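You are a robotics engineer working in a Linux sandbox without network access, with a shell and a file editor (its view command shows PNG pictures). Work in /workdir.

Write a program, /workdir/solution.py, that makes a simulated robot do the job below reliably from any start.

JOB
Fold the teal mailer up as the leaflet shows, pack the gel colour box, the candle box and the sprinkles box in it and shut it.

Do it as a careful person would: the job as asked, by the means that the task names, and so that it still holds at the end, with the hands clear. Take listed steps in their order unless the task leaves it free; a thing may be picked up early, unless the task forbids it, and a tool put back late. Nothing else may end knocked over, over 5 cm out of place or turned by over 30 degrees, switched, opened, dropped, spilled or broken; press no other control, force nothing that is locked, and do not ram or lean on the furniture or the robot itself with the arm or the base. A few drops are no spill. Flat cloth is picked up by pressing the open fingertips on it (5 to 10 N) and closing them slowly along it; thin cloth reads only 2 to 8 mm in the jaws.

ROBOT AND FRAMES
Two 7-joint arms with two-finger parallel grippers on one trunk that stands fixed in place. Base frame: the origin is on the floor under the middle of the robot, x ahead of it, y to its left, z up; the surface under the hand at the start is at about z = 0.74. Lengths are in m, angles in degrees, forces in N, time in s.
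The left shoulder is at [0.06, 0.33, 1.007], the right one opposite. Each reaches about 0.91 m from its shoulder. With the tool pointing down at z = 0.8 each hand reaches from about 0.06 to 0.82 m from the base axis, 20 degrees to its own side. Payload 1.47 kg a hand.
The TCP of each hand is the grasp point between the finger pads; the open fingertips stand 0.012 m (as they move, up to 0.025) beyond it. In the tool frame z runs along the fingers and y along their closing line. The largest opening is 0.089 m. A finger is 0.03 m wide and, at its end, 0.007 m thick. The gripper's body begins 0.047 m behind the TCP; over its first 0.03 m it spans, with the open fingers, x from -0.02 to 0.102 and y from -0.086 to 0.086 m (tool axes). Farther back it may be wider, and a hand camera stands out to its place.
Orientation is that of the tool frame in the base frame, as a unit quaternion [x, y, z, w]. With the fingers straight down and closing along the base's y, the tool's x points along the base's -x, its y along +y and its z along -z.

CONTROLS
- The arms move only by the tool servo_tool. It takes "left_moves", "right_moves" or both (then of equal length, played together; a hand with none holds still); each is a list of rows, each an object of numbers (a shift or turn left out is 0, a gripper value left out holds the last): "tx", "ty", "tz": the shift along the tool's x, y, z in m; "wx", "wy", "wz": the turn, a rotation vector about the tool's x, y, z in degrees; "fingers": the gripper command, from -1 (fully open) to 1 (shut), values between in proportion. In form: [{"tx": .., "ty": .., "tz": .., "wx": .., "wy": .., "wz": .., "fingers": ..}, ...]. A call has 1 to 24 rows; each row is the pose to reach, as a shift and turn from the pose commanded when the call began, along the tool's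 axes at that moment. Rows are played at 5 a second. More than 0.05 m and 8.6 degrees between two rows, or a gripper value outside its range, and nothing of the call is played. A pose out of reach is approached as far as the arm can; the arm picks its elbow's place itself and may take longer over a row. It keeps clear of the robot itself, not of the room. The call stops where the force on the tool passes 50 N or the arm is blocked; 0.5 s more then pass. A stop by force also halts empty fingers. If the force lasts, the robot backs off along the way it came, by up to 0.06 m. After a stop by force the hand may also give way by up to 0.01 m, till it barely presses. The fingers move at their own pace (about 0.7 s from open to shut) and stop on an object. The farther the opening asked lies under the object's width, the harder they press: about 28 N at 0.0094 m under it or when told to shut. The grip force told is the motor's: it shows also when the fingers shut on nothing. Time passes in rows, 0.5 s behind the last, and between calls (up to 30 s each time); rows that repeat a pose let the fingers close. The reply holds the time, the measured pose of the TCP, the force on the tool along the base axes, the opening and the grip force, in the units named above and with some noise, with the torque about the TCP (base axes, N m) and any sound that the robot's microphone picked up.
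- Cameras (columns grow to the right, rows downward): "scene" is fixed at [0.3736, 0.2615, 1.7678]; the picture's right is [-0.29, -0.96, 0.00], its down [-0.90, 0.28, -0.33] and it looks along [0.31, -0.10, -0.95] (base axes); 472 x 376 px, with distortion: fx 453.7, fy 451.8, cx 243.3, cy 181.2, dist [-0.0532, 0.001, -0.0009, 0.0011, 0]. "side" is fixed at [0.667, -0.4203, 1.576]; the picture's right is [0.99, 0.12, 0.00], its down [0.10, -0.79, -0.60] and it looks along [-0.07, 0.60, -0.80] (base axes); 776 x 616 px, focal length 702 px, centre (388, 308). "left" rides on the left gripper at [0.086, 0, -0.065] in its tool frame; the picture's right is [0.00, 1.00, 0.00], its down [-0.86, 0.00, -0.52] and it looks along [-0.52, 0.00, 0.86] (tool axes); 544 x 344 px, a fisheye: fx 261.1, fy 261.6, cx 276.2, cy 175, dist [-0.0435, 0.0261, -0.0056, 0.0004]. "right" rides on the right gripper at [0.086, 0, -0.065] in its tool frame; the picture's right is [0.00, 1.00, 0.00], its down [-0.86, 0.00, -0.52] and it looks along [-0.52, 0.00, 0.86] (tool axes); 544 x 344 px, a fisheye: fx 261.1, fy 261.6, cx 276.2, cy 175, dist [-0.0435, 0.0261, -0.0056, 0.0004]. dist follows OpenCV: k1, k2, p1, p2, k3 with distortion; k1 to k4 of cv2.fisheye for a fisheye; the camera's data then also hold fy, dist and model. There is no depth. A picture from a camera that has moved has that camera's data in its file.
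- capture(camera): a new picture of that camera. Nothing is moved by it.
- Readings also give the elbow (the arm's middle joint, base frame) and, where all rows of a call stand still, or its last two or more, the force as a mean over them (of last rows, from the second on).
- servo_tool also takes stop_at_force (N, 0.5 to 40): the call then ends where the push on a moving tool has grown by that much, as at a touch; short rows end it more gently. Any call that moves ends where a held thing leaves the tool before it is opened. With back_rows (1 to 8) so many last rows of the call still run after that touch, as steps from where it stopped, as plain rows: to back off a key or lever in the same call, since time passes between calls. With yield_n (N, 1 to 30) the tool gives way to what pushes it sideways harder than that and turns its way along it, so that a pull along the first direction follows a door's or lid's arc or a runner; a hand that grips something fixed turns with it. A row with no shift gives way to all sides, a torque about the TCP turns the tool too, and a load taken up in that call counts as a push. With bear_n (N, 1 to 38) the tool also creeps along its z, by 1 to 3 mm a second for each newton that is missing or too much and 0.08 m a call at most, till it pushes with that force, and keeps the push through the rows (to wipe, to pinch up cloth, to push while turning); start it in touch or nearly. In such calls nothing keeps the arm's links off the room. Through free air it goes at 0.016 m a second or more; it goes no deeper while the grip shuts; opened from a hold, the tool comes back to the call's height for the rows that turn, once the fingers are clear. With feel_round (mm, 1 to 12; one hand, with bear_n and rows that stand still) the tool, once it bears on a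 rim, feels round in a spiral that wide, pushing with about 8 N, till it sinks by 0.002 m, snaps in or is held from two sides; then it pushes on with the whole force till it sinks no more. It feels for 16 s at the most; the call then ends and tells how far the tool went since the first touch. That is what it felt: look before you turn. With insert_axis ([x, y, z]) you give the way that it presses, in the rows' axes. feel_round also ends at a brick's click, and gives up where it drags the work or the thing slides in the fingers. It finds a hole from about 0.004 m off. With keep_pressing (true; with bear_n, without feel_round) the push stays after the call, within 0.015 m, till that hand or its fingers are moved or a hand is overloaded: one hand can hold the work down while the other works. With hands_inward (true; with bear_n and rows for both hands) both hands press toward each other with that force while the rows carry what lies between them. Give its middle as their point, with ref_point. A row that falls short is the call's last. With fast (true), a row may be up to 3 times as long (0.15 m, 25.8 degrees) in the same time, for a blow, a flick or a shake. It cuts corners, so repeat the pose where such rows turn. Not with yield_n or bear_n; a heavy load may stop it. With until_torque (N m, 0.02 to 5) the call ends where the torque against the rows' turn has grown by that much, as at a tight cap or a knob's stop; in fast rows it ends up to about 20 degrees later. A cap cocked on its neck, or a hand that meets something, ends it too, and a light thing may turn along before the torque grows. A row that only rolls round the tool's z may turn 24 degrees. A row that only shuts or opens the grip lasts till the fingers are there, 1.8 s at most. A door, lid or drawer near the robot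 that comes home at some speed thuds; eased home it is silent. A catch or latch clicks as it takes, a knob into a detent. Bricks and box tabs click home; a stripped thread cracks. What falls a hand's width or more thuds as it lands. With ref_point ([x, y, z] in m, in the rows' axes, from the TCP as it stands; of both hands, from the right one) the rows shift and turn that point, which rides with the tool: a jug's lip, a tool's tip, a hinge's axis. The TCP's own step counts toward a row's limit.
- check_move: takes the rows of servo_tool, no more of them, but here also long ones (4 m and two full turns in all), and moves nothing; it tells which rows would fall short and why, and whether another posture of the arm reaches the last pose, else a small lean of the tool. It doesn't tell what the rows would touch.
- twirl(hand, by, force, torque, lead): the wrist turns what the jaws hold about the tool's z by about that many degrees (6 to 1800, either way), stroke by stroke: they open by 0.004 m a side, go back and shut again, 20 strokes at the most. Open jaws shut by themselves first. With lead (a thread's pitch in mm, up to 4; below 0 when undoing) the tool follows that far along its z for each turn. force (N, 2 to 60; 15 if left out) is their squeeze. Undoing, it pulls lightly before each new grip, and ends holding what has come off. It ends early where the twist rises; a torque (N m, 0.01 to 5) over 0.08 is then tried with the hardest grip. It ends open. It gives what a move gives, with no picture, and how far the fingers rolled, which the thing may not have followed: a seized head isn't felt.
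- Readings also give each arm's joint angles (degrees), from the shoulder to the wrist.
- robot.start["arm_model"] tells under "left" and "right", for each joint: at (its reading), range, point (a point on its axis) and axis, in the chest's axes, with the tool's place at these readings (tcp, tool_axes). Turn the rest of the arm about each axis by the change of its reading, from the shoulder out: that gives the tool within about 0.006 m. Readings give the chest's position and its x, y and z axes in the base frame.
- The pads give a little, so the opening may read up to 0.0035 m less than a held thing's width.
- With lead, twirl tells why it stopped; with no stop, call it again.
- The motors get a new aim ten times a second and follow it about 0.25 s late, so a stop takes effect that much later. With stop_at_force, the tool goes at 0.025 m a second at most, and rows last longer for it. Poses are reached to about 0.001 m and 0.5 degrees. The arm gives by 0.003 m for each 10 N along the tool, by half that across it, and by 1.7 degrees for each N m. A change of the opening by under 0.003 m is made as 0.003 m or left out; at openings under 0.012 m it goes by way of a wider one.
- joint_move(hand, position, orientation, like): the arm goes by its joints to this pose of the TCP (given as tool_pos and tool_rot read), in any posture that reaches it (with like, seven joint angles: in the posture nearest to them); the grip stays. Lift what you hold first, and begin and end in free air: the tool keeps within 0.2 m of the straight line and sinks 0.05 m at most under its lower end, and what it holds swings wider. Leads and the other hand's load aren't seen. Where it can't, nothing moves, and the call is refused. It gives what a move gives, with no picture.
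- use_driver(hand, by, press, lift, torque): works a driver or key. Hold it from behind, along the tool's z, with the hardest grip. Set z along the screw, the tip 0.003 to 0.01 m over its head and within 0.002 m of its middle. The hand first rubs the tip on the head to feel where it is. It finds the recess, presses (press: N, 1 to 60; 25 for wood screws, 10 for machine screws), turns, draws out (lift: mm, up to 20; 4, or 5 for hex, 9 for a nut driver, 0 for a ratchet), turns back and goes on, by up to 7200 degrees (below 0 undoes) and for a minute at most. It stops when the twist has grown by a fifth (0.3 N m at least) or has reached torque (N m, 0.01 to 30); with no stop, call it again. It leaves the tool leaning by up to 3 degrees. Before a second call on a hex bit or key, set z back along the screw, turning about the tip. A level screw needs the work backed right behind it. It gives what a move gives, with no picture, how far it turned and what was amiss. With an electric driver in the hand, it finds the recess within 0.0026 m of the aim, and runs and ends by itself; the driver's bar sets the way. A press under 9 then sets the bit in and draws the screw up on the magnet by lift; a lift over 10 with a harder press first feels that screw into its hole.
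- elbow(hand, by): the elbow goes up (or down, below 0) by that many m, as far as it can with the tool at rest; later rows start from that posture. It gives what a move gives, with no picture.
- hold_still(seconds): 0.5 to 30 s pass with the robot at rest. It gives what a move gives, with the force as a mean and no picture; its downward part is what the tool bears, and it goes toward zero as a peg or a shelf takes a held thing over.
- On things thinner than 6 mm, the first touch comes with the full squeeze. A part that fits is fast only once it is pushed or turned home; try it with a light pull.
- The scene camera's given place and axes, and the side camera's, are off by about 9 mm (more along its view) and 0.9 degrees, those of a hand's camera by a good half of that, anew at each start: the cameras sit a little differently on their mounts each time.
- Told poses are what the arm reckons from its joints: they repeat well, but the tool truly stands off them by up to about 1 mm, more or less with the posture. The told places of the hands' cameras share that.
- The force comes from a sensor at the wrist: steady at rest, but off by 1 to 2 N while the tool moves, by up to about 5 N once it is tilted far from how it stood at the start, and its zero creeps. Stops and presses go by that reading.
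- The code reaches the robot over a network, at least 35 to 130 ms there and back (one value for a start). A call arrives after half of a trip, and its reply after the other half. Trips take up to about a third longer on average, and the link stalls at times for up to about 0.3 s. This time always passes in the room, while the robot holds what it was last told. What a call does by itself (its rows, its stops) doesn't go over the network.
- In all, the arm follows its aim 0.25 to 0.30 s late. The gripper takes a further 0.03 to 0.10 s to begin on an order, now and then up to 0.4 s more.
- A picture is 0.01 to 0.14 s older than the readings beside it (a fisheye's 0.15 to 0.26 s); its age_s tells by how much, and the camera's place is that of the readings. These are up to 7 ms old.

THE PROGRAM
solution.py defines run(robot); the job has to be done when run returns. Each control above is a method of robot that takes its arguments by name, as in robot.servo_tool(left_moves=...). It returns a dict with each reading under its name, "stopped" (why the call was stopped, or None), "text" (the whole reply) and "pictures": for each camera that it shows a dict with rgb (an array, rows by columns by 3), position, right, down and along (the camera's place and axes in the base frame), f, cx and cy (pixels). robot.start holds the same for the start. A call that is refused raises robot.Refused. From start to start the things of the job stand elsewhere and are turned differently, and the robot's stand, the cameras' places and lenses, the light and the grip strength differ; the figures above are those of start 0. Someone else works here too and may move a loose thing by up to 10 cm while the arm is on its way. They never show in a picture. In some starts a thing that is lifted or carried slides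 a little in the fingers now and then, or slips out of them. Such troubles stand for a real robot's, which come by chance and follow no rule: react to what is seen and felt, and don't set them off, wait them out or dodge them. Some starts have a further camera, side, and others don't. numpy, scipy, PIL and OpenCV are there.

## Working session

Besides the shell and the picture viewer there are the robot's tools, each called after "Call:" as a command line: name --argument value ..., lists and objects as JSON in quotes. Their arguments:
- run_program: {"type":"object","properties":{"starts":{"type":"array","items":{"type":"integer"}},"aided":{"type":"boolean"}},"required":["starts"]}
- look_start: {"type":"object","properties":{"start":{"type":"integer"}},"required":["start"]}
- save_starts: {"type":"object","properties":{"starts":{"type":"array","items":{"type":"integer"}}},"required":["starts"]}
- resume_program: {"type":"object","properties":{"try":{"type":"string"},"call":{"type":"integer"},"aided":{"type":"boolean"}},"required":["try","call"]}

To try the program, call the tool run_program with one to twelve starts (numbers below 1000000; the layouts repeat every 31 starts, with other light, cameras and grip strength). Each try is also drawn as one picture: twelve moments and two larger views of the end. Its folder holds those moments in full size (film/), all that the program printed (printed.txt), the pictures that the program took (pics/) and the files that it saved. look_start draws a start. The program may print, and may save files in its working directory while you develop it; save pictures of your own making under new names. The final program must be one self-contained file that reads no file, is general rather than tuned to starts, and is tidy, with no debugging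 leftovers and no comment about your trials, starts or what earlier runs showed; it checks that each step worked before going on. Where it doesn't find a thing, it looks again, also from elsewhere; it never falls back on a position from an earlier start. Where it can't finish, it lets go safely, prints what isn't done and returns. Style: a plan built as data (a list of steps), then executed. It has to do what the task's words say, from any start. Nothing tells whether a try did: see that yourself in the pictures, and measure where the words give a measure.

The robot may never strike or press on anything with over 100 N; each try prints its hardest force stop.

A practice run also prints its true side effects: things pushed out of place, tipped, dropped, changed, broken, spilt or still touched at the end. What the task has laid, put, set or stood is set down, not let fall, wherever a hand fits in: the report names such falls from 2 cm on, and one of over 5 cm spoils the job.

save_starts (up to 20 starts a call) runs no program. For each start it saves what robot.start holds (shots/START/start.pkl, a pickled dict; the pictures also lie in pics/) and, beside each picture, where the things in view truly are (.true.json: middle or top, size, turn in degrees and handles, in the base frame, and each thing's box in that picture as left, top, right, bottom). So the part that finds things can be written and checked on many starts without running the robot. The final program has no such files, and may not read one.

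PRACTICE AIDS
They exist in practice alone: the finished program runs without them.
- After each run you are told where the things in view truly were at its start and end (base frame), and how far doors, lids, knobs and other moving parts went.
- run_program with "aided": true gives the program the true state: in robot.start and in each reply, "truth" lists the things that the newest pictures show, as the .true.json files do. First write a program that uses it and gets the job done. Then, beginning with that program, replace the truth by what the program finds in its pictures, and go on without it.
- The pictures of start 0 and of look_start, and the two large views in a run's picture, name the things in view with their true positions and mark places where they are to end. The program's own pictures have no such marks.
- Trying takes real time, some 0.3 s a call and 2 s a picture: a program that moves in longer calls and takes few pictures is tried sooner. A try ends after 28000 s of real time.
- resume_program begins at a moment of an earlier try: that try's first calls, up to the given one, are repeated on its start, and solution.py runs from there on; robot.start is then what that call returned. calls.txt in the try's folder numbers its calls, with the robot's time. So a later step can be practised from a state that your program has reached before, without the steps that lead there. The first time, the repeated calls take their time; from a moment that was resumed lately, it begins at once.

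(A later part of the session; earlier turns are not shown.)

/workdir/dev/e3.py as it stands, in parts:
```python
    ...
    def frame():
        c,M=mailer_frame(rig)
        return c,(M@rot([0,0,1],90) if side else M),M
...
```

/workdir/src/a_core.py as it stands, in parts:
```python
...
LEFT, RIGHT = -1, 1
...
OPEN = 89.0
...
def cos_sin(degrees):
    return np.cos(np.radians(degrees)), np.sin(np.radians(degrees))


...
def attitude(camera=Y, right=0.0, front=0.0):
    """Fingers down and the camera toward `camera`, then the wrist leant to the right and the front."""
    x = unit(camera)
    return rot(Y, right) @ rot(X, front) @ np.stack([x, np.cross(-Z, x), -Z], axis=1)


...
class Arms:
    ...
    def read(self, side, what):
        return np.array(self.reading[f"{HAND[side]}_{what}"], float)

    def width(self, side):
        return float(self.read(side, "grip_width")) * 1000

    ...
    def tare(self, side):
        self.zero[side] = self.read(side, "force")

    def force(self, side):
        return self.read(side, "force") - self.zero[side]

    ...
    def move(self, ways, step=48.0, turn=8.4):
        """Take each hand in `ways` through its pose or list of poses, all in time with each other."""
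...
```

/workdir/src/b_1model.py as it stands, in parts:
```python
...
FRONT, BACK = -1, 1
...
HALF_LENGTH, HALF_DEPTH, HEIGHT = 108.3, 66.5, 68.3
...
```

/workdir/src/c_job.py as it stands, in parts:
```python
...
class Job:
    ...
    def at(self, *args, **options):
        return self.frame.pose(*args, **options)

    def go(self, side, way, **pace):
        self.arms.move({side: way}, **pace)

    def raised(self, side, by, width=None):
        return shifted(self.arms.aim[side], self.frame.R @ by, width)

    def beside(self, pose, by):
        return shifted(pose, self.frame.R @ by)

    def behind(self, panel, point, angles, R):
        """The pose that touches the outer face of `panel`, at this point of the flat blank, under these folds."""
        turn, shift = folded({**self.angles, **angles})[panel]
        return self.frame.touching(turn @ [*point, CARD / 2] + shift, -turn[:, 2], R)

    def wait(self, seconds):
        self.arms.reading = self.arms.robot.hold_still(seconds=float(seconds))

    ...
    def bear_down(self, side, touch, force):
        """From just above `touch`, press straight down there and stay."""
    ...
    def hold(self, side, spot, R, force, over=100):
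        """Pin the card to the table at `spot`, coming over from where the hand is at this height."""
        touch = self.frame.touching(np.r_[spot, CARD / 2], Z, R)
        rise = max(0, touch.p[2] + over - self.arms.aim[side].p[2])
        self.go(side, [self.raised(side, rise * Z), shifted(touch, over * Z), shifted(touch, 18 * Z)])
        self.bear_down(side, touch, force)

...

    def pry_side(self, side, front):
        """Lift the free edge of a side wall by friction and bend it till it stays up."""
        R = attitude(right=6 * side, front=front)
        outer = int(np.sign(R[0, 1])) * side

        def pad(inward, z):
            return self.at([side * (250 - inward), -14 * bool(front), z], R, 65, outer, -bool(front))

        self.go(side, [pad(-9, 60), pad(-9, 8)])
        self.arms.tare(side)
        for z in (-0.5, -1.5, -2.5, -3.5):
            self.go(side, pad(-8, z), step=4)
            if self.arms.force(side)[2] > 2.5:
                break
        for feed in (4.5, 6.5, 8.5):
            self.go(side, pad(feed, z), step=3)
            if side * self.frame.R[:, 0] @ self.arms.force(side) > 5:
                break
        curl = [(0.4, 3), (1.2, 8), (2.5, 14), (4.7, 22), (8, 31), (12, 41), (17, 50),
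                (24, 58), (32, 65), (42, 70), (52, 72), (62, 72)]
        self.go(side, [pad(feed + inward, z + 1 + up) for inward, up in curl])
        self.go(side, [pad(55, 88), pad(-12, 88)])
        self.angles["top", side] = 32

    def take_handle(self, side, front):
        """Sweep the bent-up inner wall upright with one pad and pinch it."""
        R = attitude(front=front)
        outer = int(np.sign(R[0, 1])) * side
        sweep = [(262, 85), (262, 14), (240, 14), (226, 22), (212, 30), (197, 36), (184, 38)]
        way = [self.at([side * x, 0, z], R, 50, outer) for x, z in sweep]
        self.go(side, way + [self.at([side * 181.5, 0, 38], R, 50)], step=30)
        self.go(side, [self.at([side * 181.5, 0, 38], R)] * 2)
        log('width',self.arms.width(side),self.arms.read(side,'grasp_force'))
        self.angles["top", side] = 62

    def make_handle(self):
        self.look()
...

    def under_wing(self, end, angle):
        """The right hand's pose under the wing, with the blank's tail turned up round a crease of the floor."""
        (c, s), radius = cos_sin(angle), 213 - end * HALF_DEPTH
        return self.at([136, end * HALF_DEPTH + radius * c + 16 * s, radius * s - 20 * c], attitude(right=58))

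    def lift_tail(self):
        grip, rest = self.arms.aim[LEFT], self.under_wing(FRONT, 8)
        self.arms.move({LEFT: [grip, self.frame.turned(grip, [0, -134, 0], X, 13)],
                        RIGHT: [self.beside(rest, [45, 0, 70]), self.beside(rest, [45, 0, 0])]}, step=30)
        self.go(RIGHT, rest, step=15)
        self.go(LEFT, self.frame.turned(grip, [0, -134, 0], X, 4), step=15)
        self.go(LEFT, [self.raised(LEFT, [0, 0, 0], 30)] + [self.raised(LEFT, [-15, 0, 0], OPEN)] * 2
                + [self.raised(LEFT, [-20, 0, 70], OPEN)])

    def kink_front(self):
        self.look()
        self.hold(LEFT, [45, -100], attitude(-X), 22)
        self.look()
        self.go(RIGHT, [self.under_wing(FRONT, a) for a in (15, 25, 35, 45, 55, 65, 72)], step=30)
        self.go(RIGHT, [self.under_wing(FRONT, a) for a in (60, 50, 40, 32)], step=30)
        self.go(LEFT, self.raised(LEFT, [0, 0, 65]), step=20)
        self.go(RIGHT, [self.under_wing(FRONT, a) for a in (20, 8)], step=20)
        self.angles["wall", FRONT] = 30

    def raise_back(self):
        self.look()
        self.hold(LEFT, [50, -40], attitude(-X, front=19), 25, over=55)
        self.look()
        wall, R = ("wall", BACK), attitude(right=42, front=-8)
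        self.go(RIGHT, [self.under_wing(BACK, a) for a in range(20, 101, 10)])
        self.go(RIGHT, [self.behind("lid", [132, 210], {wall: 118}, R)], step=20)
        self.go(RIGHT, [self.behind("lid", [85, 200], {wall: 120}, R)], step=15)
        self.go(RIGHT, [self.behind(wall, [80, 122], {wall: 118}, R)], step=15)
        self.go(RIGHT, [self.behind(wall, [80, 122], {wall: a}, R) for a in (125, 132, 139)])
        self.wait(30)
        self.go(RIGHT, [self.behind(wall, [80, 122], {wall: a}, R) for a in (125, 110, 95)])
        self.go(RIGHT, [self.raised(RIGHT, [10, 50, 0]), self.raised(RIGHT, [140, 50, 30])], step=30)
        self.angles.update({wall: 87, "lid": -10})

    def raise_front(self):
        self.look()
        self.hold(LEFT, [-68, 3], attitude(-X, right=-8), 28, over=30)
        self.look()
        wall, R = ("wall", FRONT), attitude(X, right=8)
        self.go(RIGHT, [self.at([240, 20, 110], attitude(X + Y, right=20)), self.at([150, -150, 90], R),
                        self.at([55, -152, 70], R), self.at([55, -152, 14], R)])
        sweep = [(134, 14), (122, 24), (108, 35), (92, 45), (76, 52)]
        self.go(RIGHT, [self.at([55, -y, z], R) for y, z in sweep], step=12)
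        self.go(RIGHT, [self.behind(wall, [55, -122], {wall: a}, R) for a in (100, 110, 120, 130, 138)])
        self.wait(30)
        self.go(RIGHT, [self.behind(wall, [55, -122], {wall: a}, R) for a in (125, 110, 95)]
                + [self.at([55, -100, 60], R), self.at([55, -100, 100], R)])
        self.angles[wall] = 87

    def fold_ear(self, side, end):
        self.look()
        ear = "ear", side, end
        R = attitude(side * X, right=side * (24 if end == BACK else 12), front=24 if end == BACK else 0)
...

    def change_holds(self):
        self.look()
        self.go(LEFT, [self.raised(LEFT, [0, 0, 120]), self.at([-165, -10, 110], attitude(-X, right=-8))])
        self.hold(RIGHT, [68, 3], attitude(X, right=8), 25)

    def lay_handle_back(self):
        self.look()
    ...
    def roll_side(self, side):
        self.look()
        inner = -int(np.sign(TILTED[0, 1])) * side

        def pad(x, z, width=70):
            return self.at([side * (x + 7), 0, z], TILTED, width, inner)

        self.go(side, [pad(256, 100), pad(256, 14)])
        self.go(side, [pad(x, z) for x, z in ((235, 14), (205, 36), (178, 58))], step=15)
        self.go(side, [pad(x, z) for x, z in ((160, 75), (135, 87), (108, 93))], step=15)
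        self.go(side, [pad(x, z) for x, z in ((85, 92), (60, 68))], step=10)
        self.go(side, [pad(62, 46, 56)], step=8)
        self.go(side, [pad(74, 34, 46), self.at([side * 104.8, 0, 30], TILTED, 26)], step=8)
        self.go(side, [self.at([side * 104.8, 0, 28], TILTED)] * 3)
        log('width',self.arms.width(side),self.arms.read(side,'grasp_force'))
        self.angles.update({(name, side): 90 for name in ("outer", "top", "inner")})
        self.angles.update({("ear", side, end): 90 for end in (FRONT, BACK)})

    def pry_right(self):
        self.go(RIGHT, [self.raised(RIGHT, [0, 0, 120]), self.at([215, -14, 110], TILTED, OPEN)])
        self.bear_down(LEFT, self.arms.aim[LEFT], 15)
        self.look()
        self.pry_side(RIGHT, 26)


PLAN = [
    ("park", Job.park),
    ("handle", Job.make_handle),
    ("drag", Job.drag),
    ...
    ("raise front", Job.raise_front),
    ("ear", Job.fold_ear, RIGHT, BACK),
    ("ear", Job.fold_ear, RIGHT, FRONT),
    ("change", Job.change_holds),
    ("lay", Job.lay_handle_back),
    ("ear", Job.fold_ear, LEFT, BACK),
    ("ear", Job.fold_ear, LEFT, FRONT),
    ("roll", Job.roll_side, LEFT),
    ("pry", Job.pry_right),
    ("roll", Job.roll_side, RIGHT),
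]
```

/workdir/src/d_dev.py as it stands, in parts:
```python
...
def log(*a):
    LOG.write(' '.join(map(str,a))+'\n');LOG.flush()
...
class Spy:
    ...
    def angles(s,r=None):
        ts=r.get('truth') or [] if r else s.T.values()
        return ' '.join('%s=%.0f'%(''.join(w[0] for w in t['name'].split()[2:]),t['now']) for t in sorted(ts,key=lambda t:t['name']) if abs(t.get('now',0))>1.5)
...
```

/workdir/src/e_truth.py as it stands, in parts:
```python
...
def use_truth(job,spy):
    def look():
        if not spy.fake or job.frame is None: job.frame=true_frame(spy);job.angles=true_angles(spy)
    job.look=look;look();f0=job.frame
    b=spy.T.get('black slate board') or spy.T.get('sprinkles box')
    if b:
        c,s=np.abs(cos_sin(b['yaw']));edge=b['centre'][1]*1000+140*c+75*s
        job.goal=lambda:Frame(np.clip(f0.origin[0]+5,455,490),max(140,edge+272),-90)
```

```bash
cd /workdir/src; python3 - <<'EOF'
import re
s=open('c_job.py').read()
def sub(name,new):
    global s
    a=s.index('    def %s('%name);m=re.search(r'\n    def |\n\nPLAN',s[a+5:]);b=a+5+m.start()
    s=s[:a]+new.strip('\n')+'\n'+s[b:]
sub('pry_side','''
    def pry_side(self, side, front):
        """Lift the free edge of a side wall by friction and bend it till it stays up."""
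        R = attitude(right=4.5 * side, front=front)
        outer = int(np.sign(R[0, 1])) * side

        def pad(x, z):
            return self.at([side * x, -14 * bool(front), z], R, 72, outer, -bool(front))

        self.go(side, [pad(259, 60), pad(259, 8)])
        self.arms.tare(side)
        for z in (-0.5, -1.5, -2.5, -3.5):
            self.go(side, pad(258, z), step=4)
            if self.arms.force(side)[2] > 2.5:
                break
        for radius in (69, 67, 65):
            self.go(side, pad(176 + radius, z), step=3)
            if side * self.frame.R[:, 0] @ self.arms.force(side) > 5.5:
                break
        self.go(side, [pad(176 + radius * c, z + 69.5 * s) for c, s in map(cos_sin, range(4, 45, 8))])
        self.go(side, [pad(176 + radius * c, z + 69.5 * s) for c, s in map(cos_sin, range(52, 77, 8))])
        self.go(side, [pad(196, 86), pad(262, 86)])
        self.angles["top", side] = 32
''')
sub('take_handle','''
    def take_handle(self, side, front):
        """Sweep the bent-up inner wall upright with one pad and pinch it."""
        R = attitude(front=front)
        outer = int(np.sign(R[0, 1])) * side
        sweep = [(260, 86), (260, 7), (246, 7), (240, 20), (231, 30), (215, 38), (195, 40)]
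        way = [self.at([side * x, 0, z], R, 80 if x > 220 else 60, outer) for x, z in sweep]
        self.go(side, way + [self.at([side * 178, 0, 40], R, 30)], step=30)
        self.go(side, [self.at([side * 178, 0, 40], R)] * 2)
        log('width',self.arms.width(side),self.arms.read(side,'grasp_force'))
        self.angles["top", side] = 50
''')
sub('under_wing','''
    def under_lid(self, end, angle):
        """The right hand's pose under the lid, with the blank's tail turned up round a crease of the floor."""
        (c, s), radius = cos_sin(angle), 266 - end * HALF_DEPTH
        return self.at([68, end * HALF_DEPTH + radius * c + 16 * s, radius * s - 20 * c], attitude(right=66))
''')
s=s.replace('under_wing','under_lid').replace('self.beside(rest, [45, 0, 70]), self.beside(rest, [45, 0, 0])','self.beside(rest, [110, 0, 70]), self.beside(rest, [110, 0, 5])')
s=s.replace("X, 13)]","X, 16)]").replace("[0, -134, 0], X, 4)","[0, -134, 0], X, 6)")
s=s.replace("(15, 25, 35, 45, 55, 65, 72)","(15, 25, 35, 45, 55, 65, 74)").replace("(60, 50, 40, 32)","(62, 50, 40, 31)")
sub('raise_back','''
    def raise_back(self):
        self.look()
        self.hold(LEFT, [50, -40], attitude(-X, front=19), 25, over=55)
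        self.look()
        wall, R = ("wall", BACK), attitude(right=42, front=-8)
        self.go(RIGHT, [self.under_lid(BACK, a) for a in range(20, 101, 10)])
        self.go(RIGHT, [self.behind("lid", [75, 245], {wall: 118}, R)], step=20)
        self.go(RIGHT, [self.behind(wall, [80, 122], {wall: 116}, R)], step=15)
        self.go(RIGHT, [self.behind(wall, [80, 122], {wall: a}, R) for a in (125, 132, 139)])
        self.wait(30)
        self.go(RIGHT, [self.behind(wall, [80, 122], {wall: a}, R) for a in (125, 110, 95)])
        self.go(RIGHT, [self.raised(RIGHT, [10, 50, 0]), self.raised(RIGHT, [140, 50, 30])], step=30)
        self.angles.update({wall: 87, "lid": -10})
''')
sub('raise_front','''
    def raise_front(self):
        self.look()
        wall, R = ("wall", FRONT), attitude(-X, right=-5)
        self.arms.move({LEFT: [self.raised(LEFT, [0, -10, 70]), self.at([-35, -152, 80], R)],
                        RIGHT: [self.at([250, 30, 110], attitude(X + Y, right=20)),
                                self.at([200, 20, 110], attitude(X - Y, right=15))]})
        self.hold(RIGHT, [82, 22], attitude(-Y, right=15), 30, over=60)
        self.look()
        self.go(LEFT, self.at([-35, -152, 6], R))
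        sweep = [(143, 6), (140, 11), (133, 23), (125, 33), (115, 42), (99, 51), (81, 55)]
        self.go(LEFT, [self.at([-35, -y, z], R) for y, z in sweep], step=12)
        self.go(LEFT, [self.behind(wall, [-35, -122], {wall: a}, R) for a in (100, 110, 120, 130, 138)])
        self.wait(30)
        self.go(LEFT, [self.behind(wall, [-35, -122], {wall: a}, R) for a in (125, 110, 95)]
                + [self.at([-35, -100, 60], R), self.at([-35, -100, 100], R)])
        self.angles[wall] = 87
''')
sub('change_holds','''
    def change_holds(self):
        self.look()
        self.go(RIGHT, [self.raised(RIGHT, [20, -10, 100]), self.at([215, 0, 110], attitude(X, right=15))])
        self.hold(LEFT, [-60, 0], attitude(-X, right=-5), 25)
''')
sub('pry_right','''
    def pry_right(self):
        self.go(RIGHT, [self.at([215, -60, 120], attitude(X + Y, front=15), OPEN)])
        self.look()
        self.pry_side(RIGHT, 26)

    def hold_right_wall(self):
        self.go(LEFT, [self.raised(LEFT, [0, 0, 110]), self.at([-215, -30, 120], attitude(Y - X, front=15), OPEN)])
        self.bear_down(RIGHT, self.arms.aim[RIGHT], 15)
''')
s=s[:s.index('    ("ear", Job.fold_ear, RIGHT, BACK)')]+'''    ("lay", Job.lay_handle_back),
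    ("ear", Job.fold_ear, LEFT, BACK),
    ("ear", Job.fold_ear, LEFT, FRONT),
    ("change", Job.change_holds),
    ("ear", Job.fold_ear, RIGHT, BACK),
    ("ear", Job.fold_ear, RIGHT, FRONT),
    ("pry", Job.pry_right),
    ("roll", Job.roll_side, RIGHT),
    ("hold wall", Job.hold_right_wall),
    ("roll", Job.roll_side, LEFT),
]
'''
s=s.replace("[pad(256, 100), pad(256, 14)]","[pad(262, 100), pad(262, 10)]").replace("((235, 14), (205, 36), (178, 58))","((250, 11), (238, 24), (212, 40), (180, 60))")
open('c_job.py','w').write(s)
open('edit.py','w').write('''import re
class Ed:
    def __init__(s,f): s.f='/workdir/src/'+f;s.s=open(s.f).read()
    def sub(s,name,new,ind='    '):
        a=s.s.index('\\n'+ind+'def %s('%name)+1;m=re.search(r'\\n    def |\\n\\n\\n\\S' if ind else r'\\n\\n\\n\\S|\\Z',s.s[a+5:]+'\\n\\n\\nX');b=a+5+m.start()
        s.s=s.s[:a]+new.strip('\\n')+('\\n' if m.group().startswith('\\n ') else '')+s.s[b:];s.save()
    def rep(s,a,b):
        assert a in s.s,a
        s.s=s.s.replace(a,b);s.save()
    def save(s): open(s.f,'w').write(s.s.rstrip('\\n')+'\\n')
''')
EOF
sed -i 's/np.clip(f0.origin\[0\]+5,455,490)/np.clip(f0.origin[0]+5,455,490 if edge<-30 else 460)/' e_truth.py
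./mk "0,None"; python3 fake.py 0 7 19 1 9; CLEAR=18 python3 fake.py 14 | cut -c1-200 | grep -v -E "pry_side|hold:5"
```

```text
call 22 ['lift_tail', 'go', 'move'] LIMIT {'right': (7, np.float64(0.03), array([23., 99., 66., 14.,  1., 50.,  0.]))}
call 27 ['kink_front', 'go', 'move'] LIMIT {'right': (2, np.float64(0.009), array([16., 91., 65., 29., -0., 46.,  6.]))}
call 30 ['kink_front', 'go', 'move'] LIMIT {'right': (7, np.float64(0.031), array([20., 98., 67., 19., -0., 48.,  1.]))}
call 33 ['raise_back', 'go', 'move'] LIMIT {'right': (8, np.float64(0.0), array([ 71., 105.,  64., -61.,  -1.,  81.,  20.]))}
call 34 ['raise_back', 'go', 'move'] LIMIT {'right': (3, np.float64(0.0), array([ 68., 101.,  53., -54., -16.,  98.,  32.]))}
call 35 ['raise_back', 'go', 'move'] LIMIT {'right': (8, np.float64(0.0), array([ 60., 107.,  58., -43., -13.,  87.,  23.]))}
call 36 ['raise_back', 'go', 'move'] LIMIT {'right': (2, np.float64(0.0), array([ 65., 110.,  59., -49., -13.,  88.,  23.]))}
call 38 ['raise_back', 'go', 'move'] LIMIT {'right': (2, np.float64(0.0), array([ 56., 105.,  57., -37., -14.,  86.,  23.]))}
call 39 ['raise_back', 'go', 'move'] LIMIT {'right': (6, np.float64(0.0), array([ 46., 104.,  58., -46., -14., 102.,  14.]))}
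call 40 ['raise_front', 'move', 'servo_tool'] LIMIT {'right': (17, np.float64(0.0), array([ 72.,  98.,  56., -60., -49., 108., 161.]))}
call 41 ['raise_front', 'hold', 'go'] LIMIT {'right': (7, np.float64(0.0), array([ 70., 100.,  63., -37., -50.,  88., 218.]))}
call 42 ['raise_front', 'hold', '<lambda>'] LIMIT {'right': (2, np.float64(0.0), array([ 70., 102.,  63., -37., -50.,  87., 217.]))}
call 58 ['change_holds', 'go', 'move'] LIMIT {'right': (13, np.float64(0.0), array([ 74., 103.,  52., -66., -45., 112., 116.]))}
call 61 ['fold_ear', 'go', 'move'] LIMIT {'right': (7, np.float64(0.0), array([ 77., 120.,  55., -65., -38.,  71., 122.]))}
call 62 ['fold_ear', 'go', 'move'] LIMIT {'right': (9, np.float64(0.0), array([ 84., 119.,  52., -61., -43.,  70., 134.]))}
call 64 ['fold_ear', 'go', 'move'] LIMIT {'right': (5, np.float64(0.0), array([ 89., 118.,  51., -76., -43.,  82., 129.]))}
call 65 ['fold_ear', 'go', 'move'] LIMIT {'right': (5, np.float64(0.0), array([ 89., 113.,  55., -71., -44., 105., 126.]))}
call 66 ['fold_ear', 'go', 'move'] LIMIT {'right': (9, np.float64(0.0), array([ 76., 103.,  54., -46., -45.,  97., 131.]))}
call 68 ['fold_ear', 'go', 'move'] LIMIT {'right': (5, np.float64(0.0), array([ 76., 100.,  51., -55., -47., 107., 125.]))}
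call 69 ['pry_right', 'go', 'move'] LIMIT {'right': (5, np.float64(0.0), array([ 85., 114.,  37., -73., -53., 113.,  80.]))}
call 70 ['pry_right', 'pry_side', 'go'] LIMIT {'right': (7, np.float64(0.0), array([ 82., 136.,  38., -79., -41.,  90.,  39.]))}
call 71 ['pry_right', 'pry_side', 'go'] LIMIT {'right': (2, np.float64(0.0), array([ 82., 137.,  38., -78., -41.,  89.,  40.]))}
call 72 ['pry_right', 'pry_side', 'go'] LIMIT {'right': (0, np.float64(0.0), array([ 82., 137.,  38., -78., -41.,  89.,  40.]))}
call 73 ['pry_right', 'pry_side', 'go'] LIMIT {'right': (0, np.float64(0.0), array([ 82., 137.,  38., -78., -41.,  89.,  40.]))}
call 74 ['pry_right', 'pry_side', 'go'] LIMIT {'right': (0, np.float64(0.0), array([ 82., 137.,  38., -78., -41.,  89.,  40.]))}
call 75 ['pry_right', 'pry_side', 'go'] LIMIT {'right': (4, np.float64(0.0), array([ 82., 136.,  38., -76., -41.,  89.,  41.]))}
call 76 ['pry_right', 'pry_side', 'go'] LIMIT {'right': (0, np.float64(0.0), array([ 82., 136.,  38., -75., -41.,  89.,  41.]))}
call 77 ['pry_right', 'pry_side', 'go'] LIMIT {'right': (0, np.float64(0.0), array([ 82., 136.,  37., -75., -41.,  88.,  42.]))}
call 78 ['pry_right', 'pry_side', 'go'] LIMIT {'right': (5, np.float64(0.0), array([ 81., 128.,  35., -72., -45.,  93.,  41.]))}
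call 79 ['pry_right', 'pry_side', 'go'] LIMIT {'right': (3, np.float64(0.0), array([ 80., 122.,  33., -66., -46.,  94.,  43.]))}
call 80 ['pry_right', 'pry_side', 'go'] LIMIT {'right': (2, np.float64(0.0), array([ 80., 126.,  34., -79., -46., 100.,  35.]))}
call 81 ['roll_side', 'go', 'move'] LIMIT {'right': (3, np.float64(0.0), array([ 83., 144.,  41., -89., -40.,  94.,  32.]))}
call 82 ['roll_side', 'go', 'move'] LIMIT {'right': (8, np.float64(0.0), array([ 80., 128.,  34., -75., -47.,  98.,  37.]))}
call 83 ['roll_side', 'go', 'move'] LIMIT {'right': (5, np.float64(0.0), array([ 78., 117.,  30., -60., -50.,  98.,  43.]))}
call 84 ['roll_side', 'go', 'move'] LIMIT {'right': (6, np.float64(0.0), array([ 77., 114.,  30., -49., -50.,  93.,  49.]))}
call 85 ['roll_side', 'go', 'move'] LIMIT {'right': (2, np.float64(0.0), array([ 77., 115.,  30., -48., -49.,  91.,  51.]))}
call 86 ['roll_side', 'go', 'move'] LIMIT {'right': (2, np.float64(0.0), array([ 78., 118.,  31., -50., -49.,  90.,  50.]))}
call 87 ['roll_side', 'go', 'move'] LIMIT {'right': (2, np.float64(0.0), array([ 78., 118.,  31., -50., -49.,  90.,  50.]))}
call 89 ['hold_right_wall', '<lambda>', 'go'] LIMIT {'right': (0, np.float64(0.0), array([ 78., 118.,  31., -50., -49.,  90.,  50.]))}
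0 time 253 calls 96 ('l', [-97, -34, -8, 97, -8, -6, -105], [0, 37, 112, 172, 105, 55, 114]) ('r', [-17, 9, 13, -89, -52, 14, -16], [89, 143, 79, 114, 39, 113, 217])
call 22 ['lift_tail', 'go', 'move'] LIMIT {'right': (7, np.float64(0.006), array([19., 96., 46., 17., 24., 54., -5.]))}
call 27 ['kink_front', 'go', 'move'] LIMIT {'right': (13, np.float64(0.0), array([ 56., 108.,  37., -67.,  18.,  93.,  38.]))}
call 28 ['kink_front', 'go', 'move'] LIMIT {'right': (9, np.float64(0.0), array([ 34., 101.,  43., -20.,  22.,  73.,  12.]))}
call 30 ['kink_front', 'go', 'move'] LIMIT {'right': (7, np.float64(0.005), array([14., 93., 55., 28., 15., 48., -5.]))}
call 41 ['raise_front', 'hold', 'go'] LIMIT {'right': (7, np.float64(0.0), array([ 40.,  39.,   8.,  96.,   9.,  34., 219.]))}
call 42 ['raise_front', 'hold', '<lambda>'] LIMIT {'right': (2, np.float64(0.0), array([ 40.,  41.,   9.,  96.,   9.,  32., 219.]))}
call 58 ['change_holds', 'go', 'move'] LIMIT {'right': (7, np.float64(0.0), array([ 28.,  21.,  17., 110.,   8.,  39., 176.]))}
7 time 252 calls 96 ('l', [-88, -37, -14, 134, -3, -5, -112], [22, 14, 113, 173, 120, 49, 120]) ('r', [-22, 6, -14, -66, -71, -4, -22], [61, 107, 76, 136, 43, 93, 219])
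call 28 ['kink_front', 'go', 'move'] LIMIT {'right': (13, np.float64(0.0), array([ 38., 112.,  30., -70.,  34., 104.,  37.]))}
call 29 ['kink_front', 'go', 'move'] LIMIT {'right': (9, np.float64(0.0), array([ 22., 103.,  33., -22.,  33.,  83.,   9.]))}
call 31 ['kink_front', 'go', 'move'] LIMIT {'right': (3, np.float64(0.0), array([ 17., 101.,  33.,  -6.,  34.,  75.,   1.]))}
call 42 ['raise_front', 'hold', 'go'] LIMIT {'right': (7, np.float64(0.0), array([ 27.,  32.,  11., 108.,  11.,  32., 207.]))}
call 43 ['raise_front', 'hold', '<lambda>'] LIMIT {'right': (2, np.float64(0.0), array([ 27.,  34.,  11., 108.,  12.,  29., 206.]))}
call 59 ['change_holds', 'go', 'move'] LIMIT {'right': (5, np.float64(0.0), array([ 19.,  17.,  16., 116.,  12.,  40., 180.]))}
19 time 258 calls 97 ('l', [-7, -19, -50, 125, -93, 0, -101], [56, 21, 21, 161, 102, 46, 173]) ('r', [-28, -2, -36, -70, -86, -7, -29], [60, 111, 61, 142, 62, 104, 206])
call 22 ['lift_tail', 'go', 'move'] LIMIT {'right': (7, np.float64(0.019), array([22., 99., 64., 13.,  3., 53., -1.]))}
call 27 ['kink_front', 'go', 'move'] LIMIT {'right': (13, np.float64(0.0), array([ 67.,  95.,  57., -62.,  -5.,  91.,  29.]))}
call 28 ['kink_front', 'go', 'move'] LIMIT {'right': (9, np.float64(0.0), array([ 35.,  95.,  65., -11.,  -0.,  68.,  10.]))}
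call 30 ['kink_front', 'go', 'move'] LIMIT {'right': (7, np.float64(0.019), array([12., 95., 66., 33., -0., 44., -0.]))}
call 33 ['raise_back', 'go', 'move'] LIMIT {'right': (8, np.float64(0.0), array([ 71., 106.,  65., -65.,  -1.,  85.,  19.]))}
call 34 ['raise_back', 'go', 'move'] LIMIT {'right': (3, np.float64(0.0), array([ 68., 102.,  53., -59., -15., 102.,  30.]))}
call 35 ['raise_back', 'go', 'move'] LIMIT {'right': (8, np.float64(0.0), array([ 61., 108.,  58., -48., -13.,  91.,  22.]))}
call 36 ['raise_back', 'go', 'move'] LIMIT {'right': (2, np.float64(0.0), array([ 65., 111.,  59., -53., -12.,  91.,  22.]))}
call 38 ['raise_back', 'go', 'move'] LIMIT {'right': (2, np.float64(0.0), array([ 57., 106.,  58., -42., -13.,  89.,  21.]))}
call 39 ['raise_back', 'go', 'move'] LIMIT {'right': (6, np.float64(0.0), array([ 45., 104.,  58., -49., -14., 105.,  12.]))}
call 40 ['raise_front', 'move', 'servo_tool'] LIMIT {'right': (17, np.float64(0.0), array([ 72.,  99.,  56., -64., -50., 109., 158.]))}
call 41 ['raise_front', 'hold', 'go'] LIMIT {'right': (7, np.float64(0.0), array([ 72., 101.,  64., -43., -50.,  90., 215.]))}
call 42 ['raise_front', 'hold', '<lambda>'] LIMIT {'right': (2, np.float64(0.0), array([ 72., 103.,  64., -43., -50.,  89., 214.]))}
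call 58 ['change_holds', 'go', 'move'] LIMIT {'right': (13, np.float64(0.0), array([ 73., 103.,  52., -70., -45., 114., 113.]))}
call 61 ['fold_ear', 'go', 'move'] LIMIT {'right': (7, np.float64(0.0), array([ 78., 121.,  56., -69., -37.,  73., 119.]))}
call 62 ['fold_ear', 'go', 'move'] LIMIT {'right': (9, np.float64(0.0), array([ 85., 121.,  53., -66., -41.,  72., 131.]))}
call 64 ['fold_ear', 'go', 'move'] LIMIT {'right': (5, np.float64(0.0), array([ 90., 120.,  52., -80., -43.,  83., 126.]))}
call 65 ['fold_ear', 'go', 'move'] LIMIT {'right': (5, np.float64(0.0), array([ 90., 114.,  56., -76., -44., 107., 123.]))}
call 66 ['fold_ear', 'go', 'move'] LIMIT {'right': (9, np.float64(0.0), array([ 77., 105.,  54., -51., -44.,  99., 128.]))}
call 68 ['fold_ear', 'go', 'move'] LIMIT {'right': (5, np.float64(0.0), array([ 77., 101.,  51., -60., -47., 109., 123.]))}
call 69 ['pry_right', 'go', 'move'] LIMIT {'right': (5, np.float64(0.0), array([ 85., 116.,  37., -78., -53., 115.,  77.]))}
call 70 ['pry_right', 'pry_side', 'go'] LIMIT {'right': (7, np.float64(0.0), array([ 82., 139.,  39., -83., -40.,  91.,  37.]))}
call 71 ['pry_right', 'pry_side', 'go'] LIMIT {'right': (2, np.float64(0.0), array([ 83., 140.,  39., -82., -39.,  90.,  38.]))}
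call 72 ['pry_right', 'pry_side', 'go'] LIMIT {'right': (0, np.float64(0.0), array([ 83., 140.,  39., -82., -39.,  90.,  38.]))}
call 73 ['pry_right', 'pry_side', 'go'] LIMIT {'right': (0, np.float64(0.0), array([ 83., 140.,  39., -82., -39.,  90.,  38.]))}
call 74 ['pry_right', 'pry_side', 'go'] LIMIT {'right': (0, np.float64(0.0), array([ 83., 140.,  39., -82., -39.,  90.,  38.]))}
call 75 ['pry_right', 'pry_side', 'go'] LIMIT {'right': (4, np.float64(0.0), array([ 82., 139.,  38., -80., -40.,  90.,  39.]))}
call 76 ['pry_right', 'pry_side', 'go'] LIMIT {'right': (0, np.float64(0.0), array([ 82., 139.,  38., -80., -40.,  89.,  40.]))}
call 77 ['pry_right', 'pry_side', 'go'] LIMIT {'right': (0, np.float64(0.0), array([ 82., 138.,  38., -79., -40.,  89.,  40.]))}
call 78 ['pry_right', 'pry_side', 'go'] LIMIT {'right': (5, np.float64(0.0), array([ 81., 130.,  35., -77., -44.,  95.,  39.]))}
call 79 ['pry_right', 'pry_side', 'go'] LIMIT {'right': (3, np.float64(0.0), array([ 80., 125.,  33., -71., -45.,  95.,  41.]))}
call 80 ['pry_right', 'pry_side', 'go'] LIMIT {'right': (2, np.float64(0.0), array([ 80., 128.,  35., -83., -45., 101.,  33.]))}
call 81 ['roll_side', 'go', 'move'] LIMIT {'right': (3, np.float64(0.0), array([ 83., 146.,  42., -93., -39.,  95.,  30.]))}
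call 82 ['roll_side', 'go', 'move'] LIMIT {'right': (8, np.float64(0.0), array([ 81., 131.,  35., -80., -46.,  99.,  35.]))}
call 83 ['roll_side', 'go', 'move'] LIMIT {'right': (5, np.float64(0.0), array([ 79., 119.,  31., -65., -49.,  99.,  41.]))}
call 84 ['roll_side', 'go', 'move'] LIMIT {'right': (6, np.float64(0.0), array([ 78., 117.,  30., -55., -49.,  95.,  47.]))}
call 85 ['roll_side', 'go', 'move'] LIMIT {'right': (2, np.float64(0.0), array([ 78., 119.,  31., -54., -49.,  92.,  48.]))}
call 86 ['roll_side', 'go', 'move'] LIMIT {'right': (2, np.float64(0.0), array([ 79., 121.,  31., -56., -48.,  92.,  48.]))}
call 87 ['roll_side', 'go', 'move'] LIMIT {'right': (2, np.float64(0.0), array([ 79., 121.,  31., -56., -48.,  91.,  48.]))}
call 89 ['hold_right_wall', '<lambda>', 'go'] LIMIT {'right': (0, np.float64(0.0), array([ 79., 121.,  31., -56., -48.,  91.,  48.]))}
1 time 256 calls 96 ('l', [-99, -35, -108, 130, -41, -13, -108], [105, 20, 112, 173, 87, 49, 143]) ('r', [3, 9, 12, -92, -52, 38, -19], [90, 146, 66, 114, 42, 115, 214])
call 22 ['lift_tail', 'go', 'move'] LIMIT {'right': (7, np.float64(0.014), array([12., 94., 60., 31.,  8., 46., -3.]))}
call 27 ['kink_front', 'go', 'move'] LIMIT {'right': (0, np.float64(0.008), array([19., 97., 63., 16.,  4., 53.,  0.]))}
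call 30 ['kink_front', 'go', 'move'] LIMIT {'right': (7, np.float64(0.014), array([11., 95., 66., 32.,  0., 45., -1.]))}
call 33 ['raise_back', 'go', 'move'] LIMIT {'right': (8, np.float64(0.0), array([ 70., 106.,  65., -67.,  -0.,  87.,  19.]))}
call 34 ['raise_back', 'go', 'move'] LIMIT {'right': (3, np.float64(0.0), array([ 68., 103.,  53., -61., -15., 104.,  29.]))}
call 35 ['raise_back', 'go', 'move'] LIMIT {'right': (8, np.float64(0.0), array([ 61., 109.,  58., -50., -12.,  92.,  21.]))}
call 36 ['raise_back', 'go', 'move'] LIMIT {'right': (2, np.float64(0.0), array([ 65., 112.,  59., -56., -11.,  93.,  21.]))}
call 38 ['raise_back', 'go', 'move'] LIMIT {'right': (2, np.float64(0.0), array([ 57., 107.,  58., -45., -12.,  91.,  20.]))}
call 39 ['raise_back', 'go', 'move'] LIMIT {'right': (6, np.float64(0.0), array([ 44., 105.,  58., -50., -13., 106.,  11.]))}
call 40 ['raise_front', 'move', 'servo_tool'] LIMIT {'right': (17, np.float64(0.0), array([ 72., 100.,  56., -66., -49., 111., 156.]))}
call 41 ['raise_front', 'hold', 'go'] LIMIT {'right': (7, np.float64(0.0), array([ 73., 102.,  64., -46., -50.,  92., 213.]))}
call 42 ['raise_front', 'hold', '<lambda>'] LIMIT {'right': (2, np.float64(0.0), array([ 73., 104.,  65., -46., -49.,  90., 212.]))}
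call 58 ['change_holds', 'go', 'move'] LIMIT {'right': (13, np.float64(0.0), array([ 73., 104.,  52., -72., -45., 115., 111.]))}
call 61 ['fold_ear', 'go', 'move'] LIMIT {'right': (7, np.float64(0.0), array([ 78., 122.,  57., -71., -36.,  74., 118.]))}
call 62 ['fold_ear', 'go', 'move'] LIMIT {'right': (9, np.float64(0.0), array([ 85., 122.,  53., -68., -40.,  73., 130.]))}
call 64 ['fold_ear', 'go', 'move'] LIMIT {'right': (5, np.float64(0.0), array([ 90., 121.,  52., -82., -42.,  85., 125.]))}
call 65 ['fold_ear', 'go', 'move'] LIMIT {'right': (5, np.float64(0.0), array([ 90., 115.,  55., -78., -44., 109., 122.]))}
call 66 ['fold_ear', 'go', 'move'] LIMIT {'right': (9, np.float64(0.0), array([ 78., 106.,  54., -54., -44., 100., 127.]))}
call 68 ['fold_ear', 'go', 'move'] LIMIT {'right': (5, np.float64(0.0), array([ 77., 102.,  51., -63., -47., 111., 121.]))}
call 69 ['pry_right', 'go', 'move'] LIMIT {'right': (5, np.float64(0.0), array([ 85., 117.,  37., -80., -52., 116.,  76.]))}
call 70 ['pry_right', 'pry_side', 'go'] LIMIT {'right': (7, np.float64(0.0), array([ 82., 141.,  39., -85., -39.,  92.,  36.]))}
call 71 ['pry_right', 'pry_side', 'go'] LIMIT {'right': (2, np.float64(0.0), array([ 82., 142.,  39., -85., -38.,  91.,  37.]))}
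call 72 ['pry_right', 'pry_side', 'go'] LIMIT {'right': (0, np.float64(0.0), array([ 82., 142.,  39., -85., -38.,  91.,  37.]))}
call 73 ['pry_right', 'pry_side', 'go'] LIMIT {'right': (0, np.float64(0.0), array([ 82., 142.,  39., -85., -38.,  91.,  37.]))}
call 74 ['pry_right', 'pry_side', 'go'] LIMIT {'right': (0, np.float64(0.0), array([ 82., 142.,  39., -85., -38.,  91.,  37.]))}
call 75 ['pry_right', 'pry_side', 'go'] LIMIT {'right': (4, np.float64(0.0), array([ 82., 141.,  38., -83., -39.,  90.,  38.]))}
call 76 ['pry_right', 'pry_side', 'go'] LIMIT {'right': (0, np.float64(0.0), array([ 82., 140.,  38., -82., -39.,  90.,  38.]))}
call 77 ['pry_right', 'pry_side', 'go'] LIMIT {'right': (0, np.float64(0.0), array([ 82., 140.,  38., -82., -39.,  90.,  39.]))}
call 78 ['pry_right', 'pry_side', 'go'] LIMIT {'right': (5, np.float64(0.0), array([ 81., 132.,  35., -79., -43.,  95.,  38.]))}
call 79 ['pry_right', 'pry_side', 'go'] LIMIT {'right': (3, np.float64(0.0), array([ 80., 126.,  33., -73., -45.,  96.,  40.]))}
call 80 ['pry_right', 'pry_side', 'go'] LIMIT {'right': (2, np.float64(0.0), array([ 80., 129.,  34., -85., -44., 102.,  32.]))}
call 81 ['roll_side', 'go', 'move'] LIMIT {'right': (3, np.float64(0.0), array([ 82., 148.,  42., -95., -37.,  95.,  29.]))}
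call 82 ['roll_side', 'go', 'move'] LIMIT {'right': (8, np.float64(0.0), array([ 80., 132.,  34., -82., -46., 100.,  34.]))}
call 83 ['roll_side', 'go', 'move'] LIMIT {'right': (5, np.float64(0.0), array([ 79., 121.,  30., -68., -49., 100.,  39.]))}
call 84 ['roll_side', 'go', 'move'] LIMIT {'right': (6, np.float64(0.0), array([ 78., 119.,  30., -58., -48.,  95.,  45.]))}
call 85 ['roll_side', 'go', 'move'] LIMIT {'right': (2, np.float64(0.0), array([ 78., 121.,  31., -58., -48.,  93.,  47.]))}
call 86 ['roll_side', 'go', 'move'] LIMIT {'right': (2, np.float64(0.0), array([ 79., 123.,  31., -60., -47.,  93.,  47.]))}
call 87 ['roll_side', 'go', 'move'] LIMIT {'right': (2, np.float64(0.0), array([ 79., 123.,  31., -59., -47.,  92.,  47.]))}
call 89 ['hold_right_wall', '<lambda>', 'go'] LIMIT {'right': (0, np.float64(0.0), array([ 79., 123.,  31., -59., -47.,  92.,  47.]))}
9 time 252 calls 96 ('l', [-93, -35, -13, 119, -8, -4, -109], [15, 25, 115, 172, 115, 49, 121]) ('r', [-25, 9, 12, -94, -52, 15, -20], [90, 148, 82, 114, 42, 116, 212])
call 22 ['lift_tail', 'go', 'move'] LIMIT {'right': (7, np.float64(0.002), array([  8.,  93.,  41.,  21.,  29.,  62., -10.]))}
call 27 ['kink_front', 'go', 'move'] LIMIT {'right': (13, np.float64(0.0), array([ 41., 110.,  34., -71.,  29., 106.,  36.]))}
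call 28 ['kink_front', 'go', 'move'] LIMIT {'right': (9, np.float64(0.0), array([ 23., 103.,  37., -22.,  29.,  83.,   9.]))}
call 30 ['kink_front', 'go', 'move'] LIMIT {'right': (7, np.float64(0.002), array([ 7., 94., 48., 22., 21., 61., -9.]))}
call 32 ['raise_back', 'hold', '<lambda>'] LIMIT {'left': (2, np.float64(0.0), array([ 12.,  15.,  17., 141., -60.,  15., 175.]))}
call 33 ['raise_back', 'go', 'move'] LIMIT {'right': (8, np.float64(0.0), array([ 48., 122.,  45., -74.,  27., 101.,  24.]))}
call 34 ['raise_back', 'go', 'move'] LIMIT {'right': (3, np.float64(0.0), array([ 45., 116.,  32., -71.,  15., 118.,  32.]))}
call 35 ['raise_back', 'go', 'move'] LIMIT {'right': (8, np.float64(0.0), array([ 41., 123.,  34., -59.,  15., 105.,  21.]))}
call 36 ['raise_back', 'go', 'move'] LIMIT {'right': (2, np.float64(0.0), array([ 44., 127.,  35., -65.,  16., 105.,  21.]))}
call 38 ['raise_back', 'go', 'move'] LIMIT {'right': (2, np.float64(0.0), array([ 38., 120.,  34., -54.,  14., 103.,  19.]))}
call 39 ['raise_back', 'go', 'move'] LIMIT {'right': (6, np.float64(0.0), array([ 22., 113.,  34., -49.,  12., 115.,  10.]))}
call 40 ['raise_front', 'move', 'servo_tool'] LIMIT {'right': (17, np.float64(0.0), array([ 51., 113.,  37., -75., -26., 125., 150.]))}
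call 41 ['raise_front', 'hold', 'go'] LIMIT {'right': (7, np.float64(0.0), array([ 62., 116.,  46., -62., -29., 105., 204.]))}
call 42 ['raise_front', 'hold', '<lambda>'] LIMIT {'right': (2, np.float64(0.0), array([ 63., 118.,  47., -62., -28., 103., 204.]))}
call 58 ['change_holds', 'go', 'move'] LIMIT {'right': (13, np.float64(0.0), array([ 47., 118.,  31., -80., -18., 129., 107.]))}
call 61 ['fold_ear', 'go', 'move'] LIMIT {'right': (7, np.float64(0.0), array([ 56., 138.,  37., -82., -11.,  85., 113.]))}
call 62 ['fold_ear', 'go', 'move'] LIMIT {'right': (9, np.float64(0.0), array([ 65., 141.,  33., -84., -15.,  84., 125.]))}
call 64 ['fold_ear', 'go', 'move'] LIMIT {'right': (5, np.float64(0.0), array([ 64., 138.,  32., -96., -16.,  98., 121.]))}
call 65 ['fold_ear', 'go', 'move'] LIMIT {'right': (5, np.float64(0.0), array([ 65., 134.,  33., -93., -17., 124., 119.]))}
call 66 ['fold_ear', 'go', 'move'] LIMIT {'right': (9, np.float64(0.0), array([ 61., 123.,  31., -71., -18., 115., 122.]))}
call 68 ['fold_ear', 'go', 'move'] LIMIT {'right': (5, np.float64(0.0), array([ 56., 117.,  29., -76., -21., 126., 116.]))}
call 69 ['pry_right', 'go', 'move'] LIMIT {'right': (5, np.float64(0.0), array([ 52., 132.,  11., -96., -24., 130.,  71.]))}
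call 81 ['roll_side', 'go', 'move'] LIMIT {'right': (3, np.float64(0.0), array([  38.,  163.,   10., -105.,  -15.,   98.,   22.]))}
call 82 ['roll_side', 'go', 'move'] LIMIT {'right': (8, np.float64(0.0), array([ 44., 147.,   5., -97., -19., 107.,  30.]))}
call 83 ['roll_side', 'go', 'move'] LIMIT {'right': (5, np.float64(0.0), array([ 48., 135.,   2., -86., -21., 111.,  36.]))}
call 84 ['roll_side', 'go', 'move'] LIMIT {'right': (6, np.float64(0.0), array([ 51., 134.,   1., -79., -21., 106.,  41.]))}
call 85 ['roll_side', 'go', 'move'] LIMIT {'right': (2, np.float64(0.0), array([ 51., 137.,   0., -78., -21., 103.,  43.]))}
call 86 ['roll_side', 'go', 'move'] LIMIT {'right': (2, np.float64(0.0), array([ 51., 139.,   1., -80., -21., 102.,  43.]))}
call 87 ['roll_side', 'go', 'move'] LIMIT {'right': (2, np.float64(0.0), array([ 51., 140.,   1., -80., -20., 102.,  43.]))}
call 89 ['hold_right_wall', '<lambda>', 'go'] LIMIT {'right': (0, np.float64(0.0), array([ 51., 140.,   1., -80., -20., 102.,  43.]))}
14 time 250 calls 96 ('l', [-9, -19, -36, 131, -93, -1, -103], [40, 17, 27, 161, 102, 46, 175]) ('r', [-5, 9, 0, -104, -28, 11, -22], [65, 162, 47, 119, 43, 129, 204])
22 lift_tail:4 r knuckle/table=3
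30 kink_front:7 r knuckle/table=3
34 raise_back:6 r tip/other.body=22 finger/other.body=29
35 raise_back:7 r tip/other.body=24 finger/other.body=31 tip/other.knuckle=32
41 hold:4 r backbox/lid=3 backbox/wing+=1
43 raise_front:8 l F/table=5
44 raise_front:10 l F/table=5 F/wall-=-1
48 lay_handle_back:4 l F/inner-=-1 knuckle/inner-=-1 F/table=6
49 lay_handle_back:5 l F/inner-=-1 knuckle/inner-=6
50 fold_ear:11 l F/ear-+=-0
51 fold_ear:14 l F/ear-+=-1
55 fold_ear:14 l F/ear--=-1
61 fold_ear:11 r F/ear++=-0
62 fold_ear:14 r F/ear++=-1
66 fold_ear:14 r F/ear+-=-1
81 roll_side:7 r F/table=3 knuckle/inner+=4
82 roll_side:8 r F/table=4 F/inner+=-1 knuckle/inner+=-0
84 roll_side:10 r knuckle/other.backbox=33
85 roll_side:11 r knuckle/other.backbox=33 F/ear+-=6 F/ear++=6
86 roll_side:12 r F/ear+-=-1 F/ear++=-1
87 roll_side:13 r F/ear+-=-1 F/ear++=3 knuckle/ear+-=2
89 hold_right_wall:2 r F/ear+-=-1 F/ear++=-1 F/outer+=-1 F/inner+=-1 F/top+=-1
90 roll_side:7 l F/table=3 knuckle/inner-=4
91 roll_side:8 l F/table=4 F/inner-=-1 knuckle/inner-=-0
94 roll_side:11 l F/ear--=6 F/ear-+=6
95 roll_side:12 l F/ear--=-1 F/ear-+=-1
96 roll_side:13 l F/ear--=-1 F/ear-+=3 knuckle/ear--=2
```

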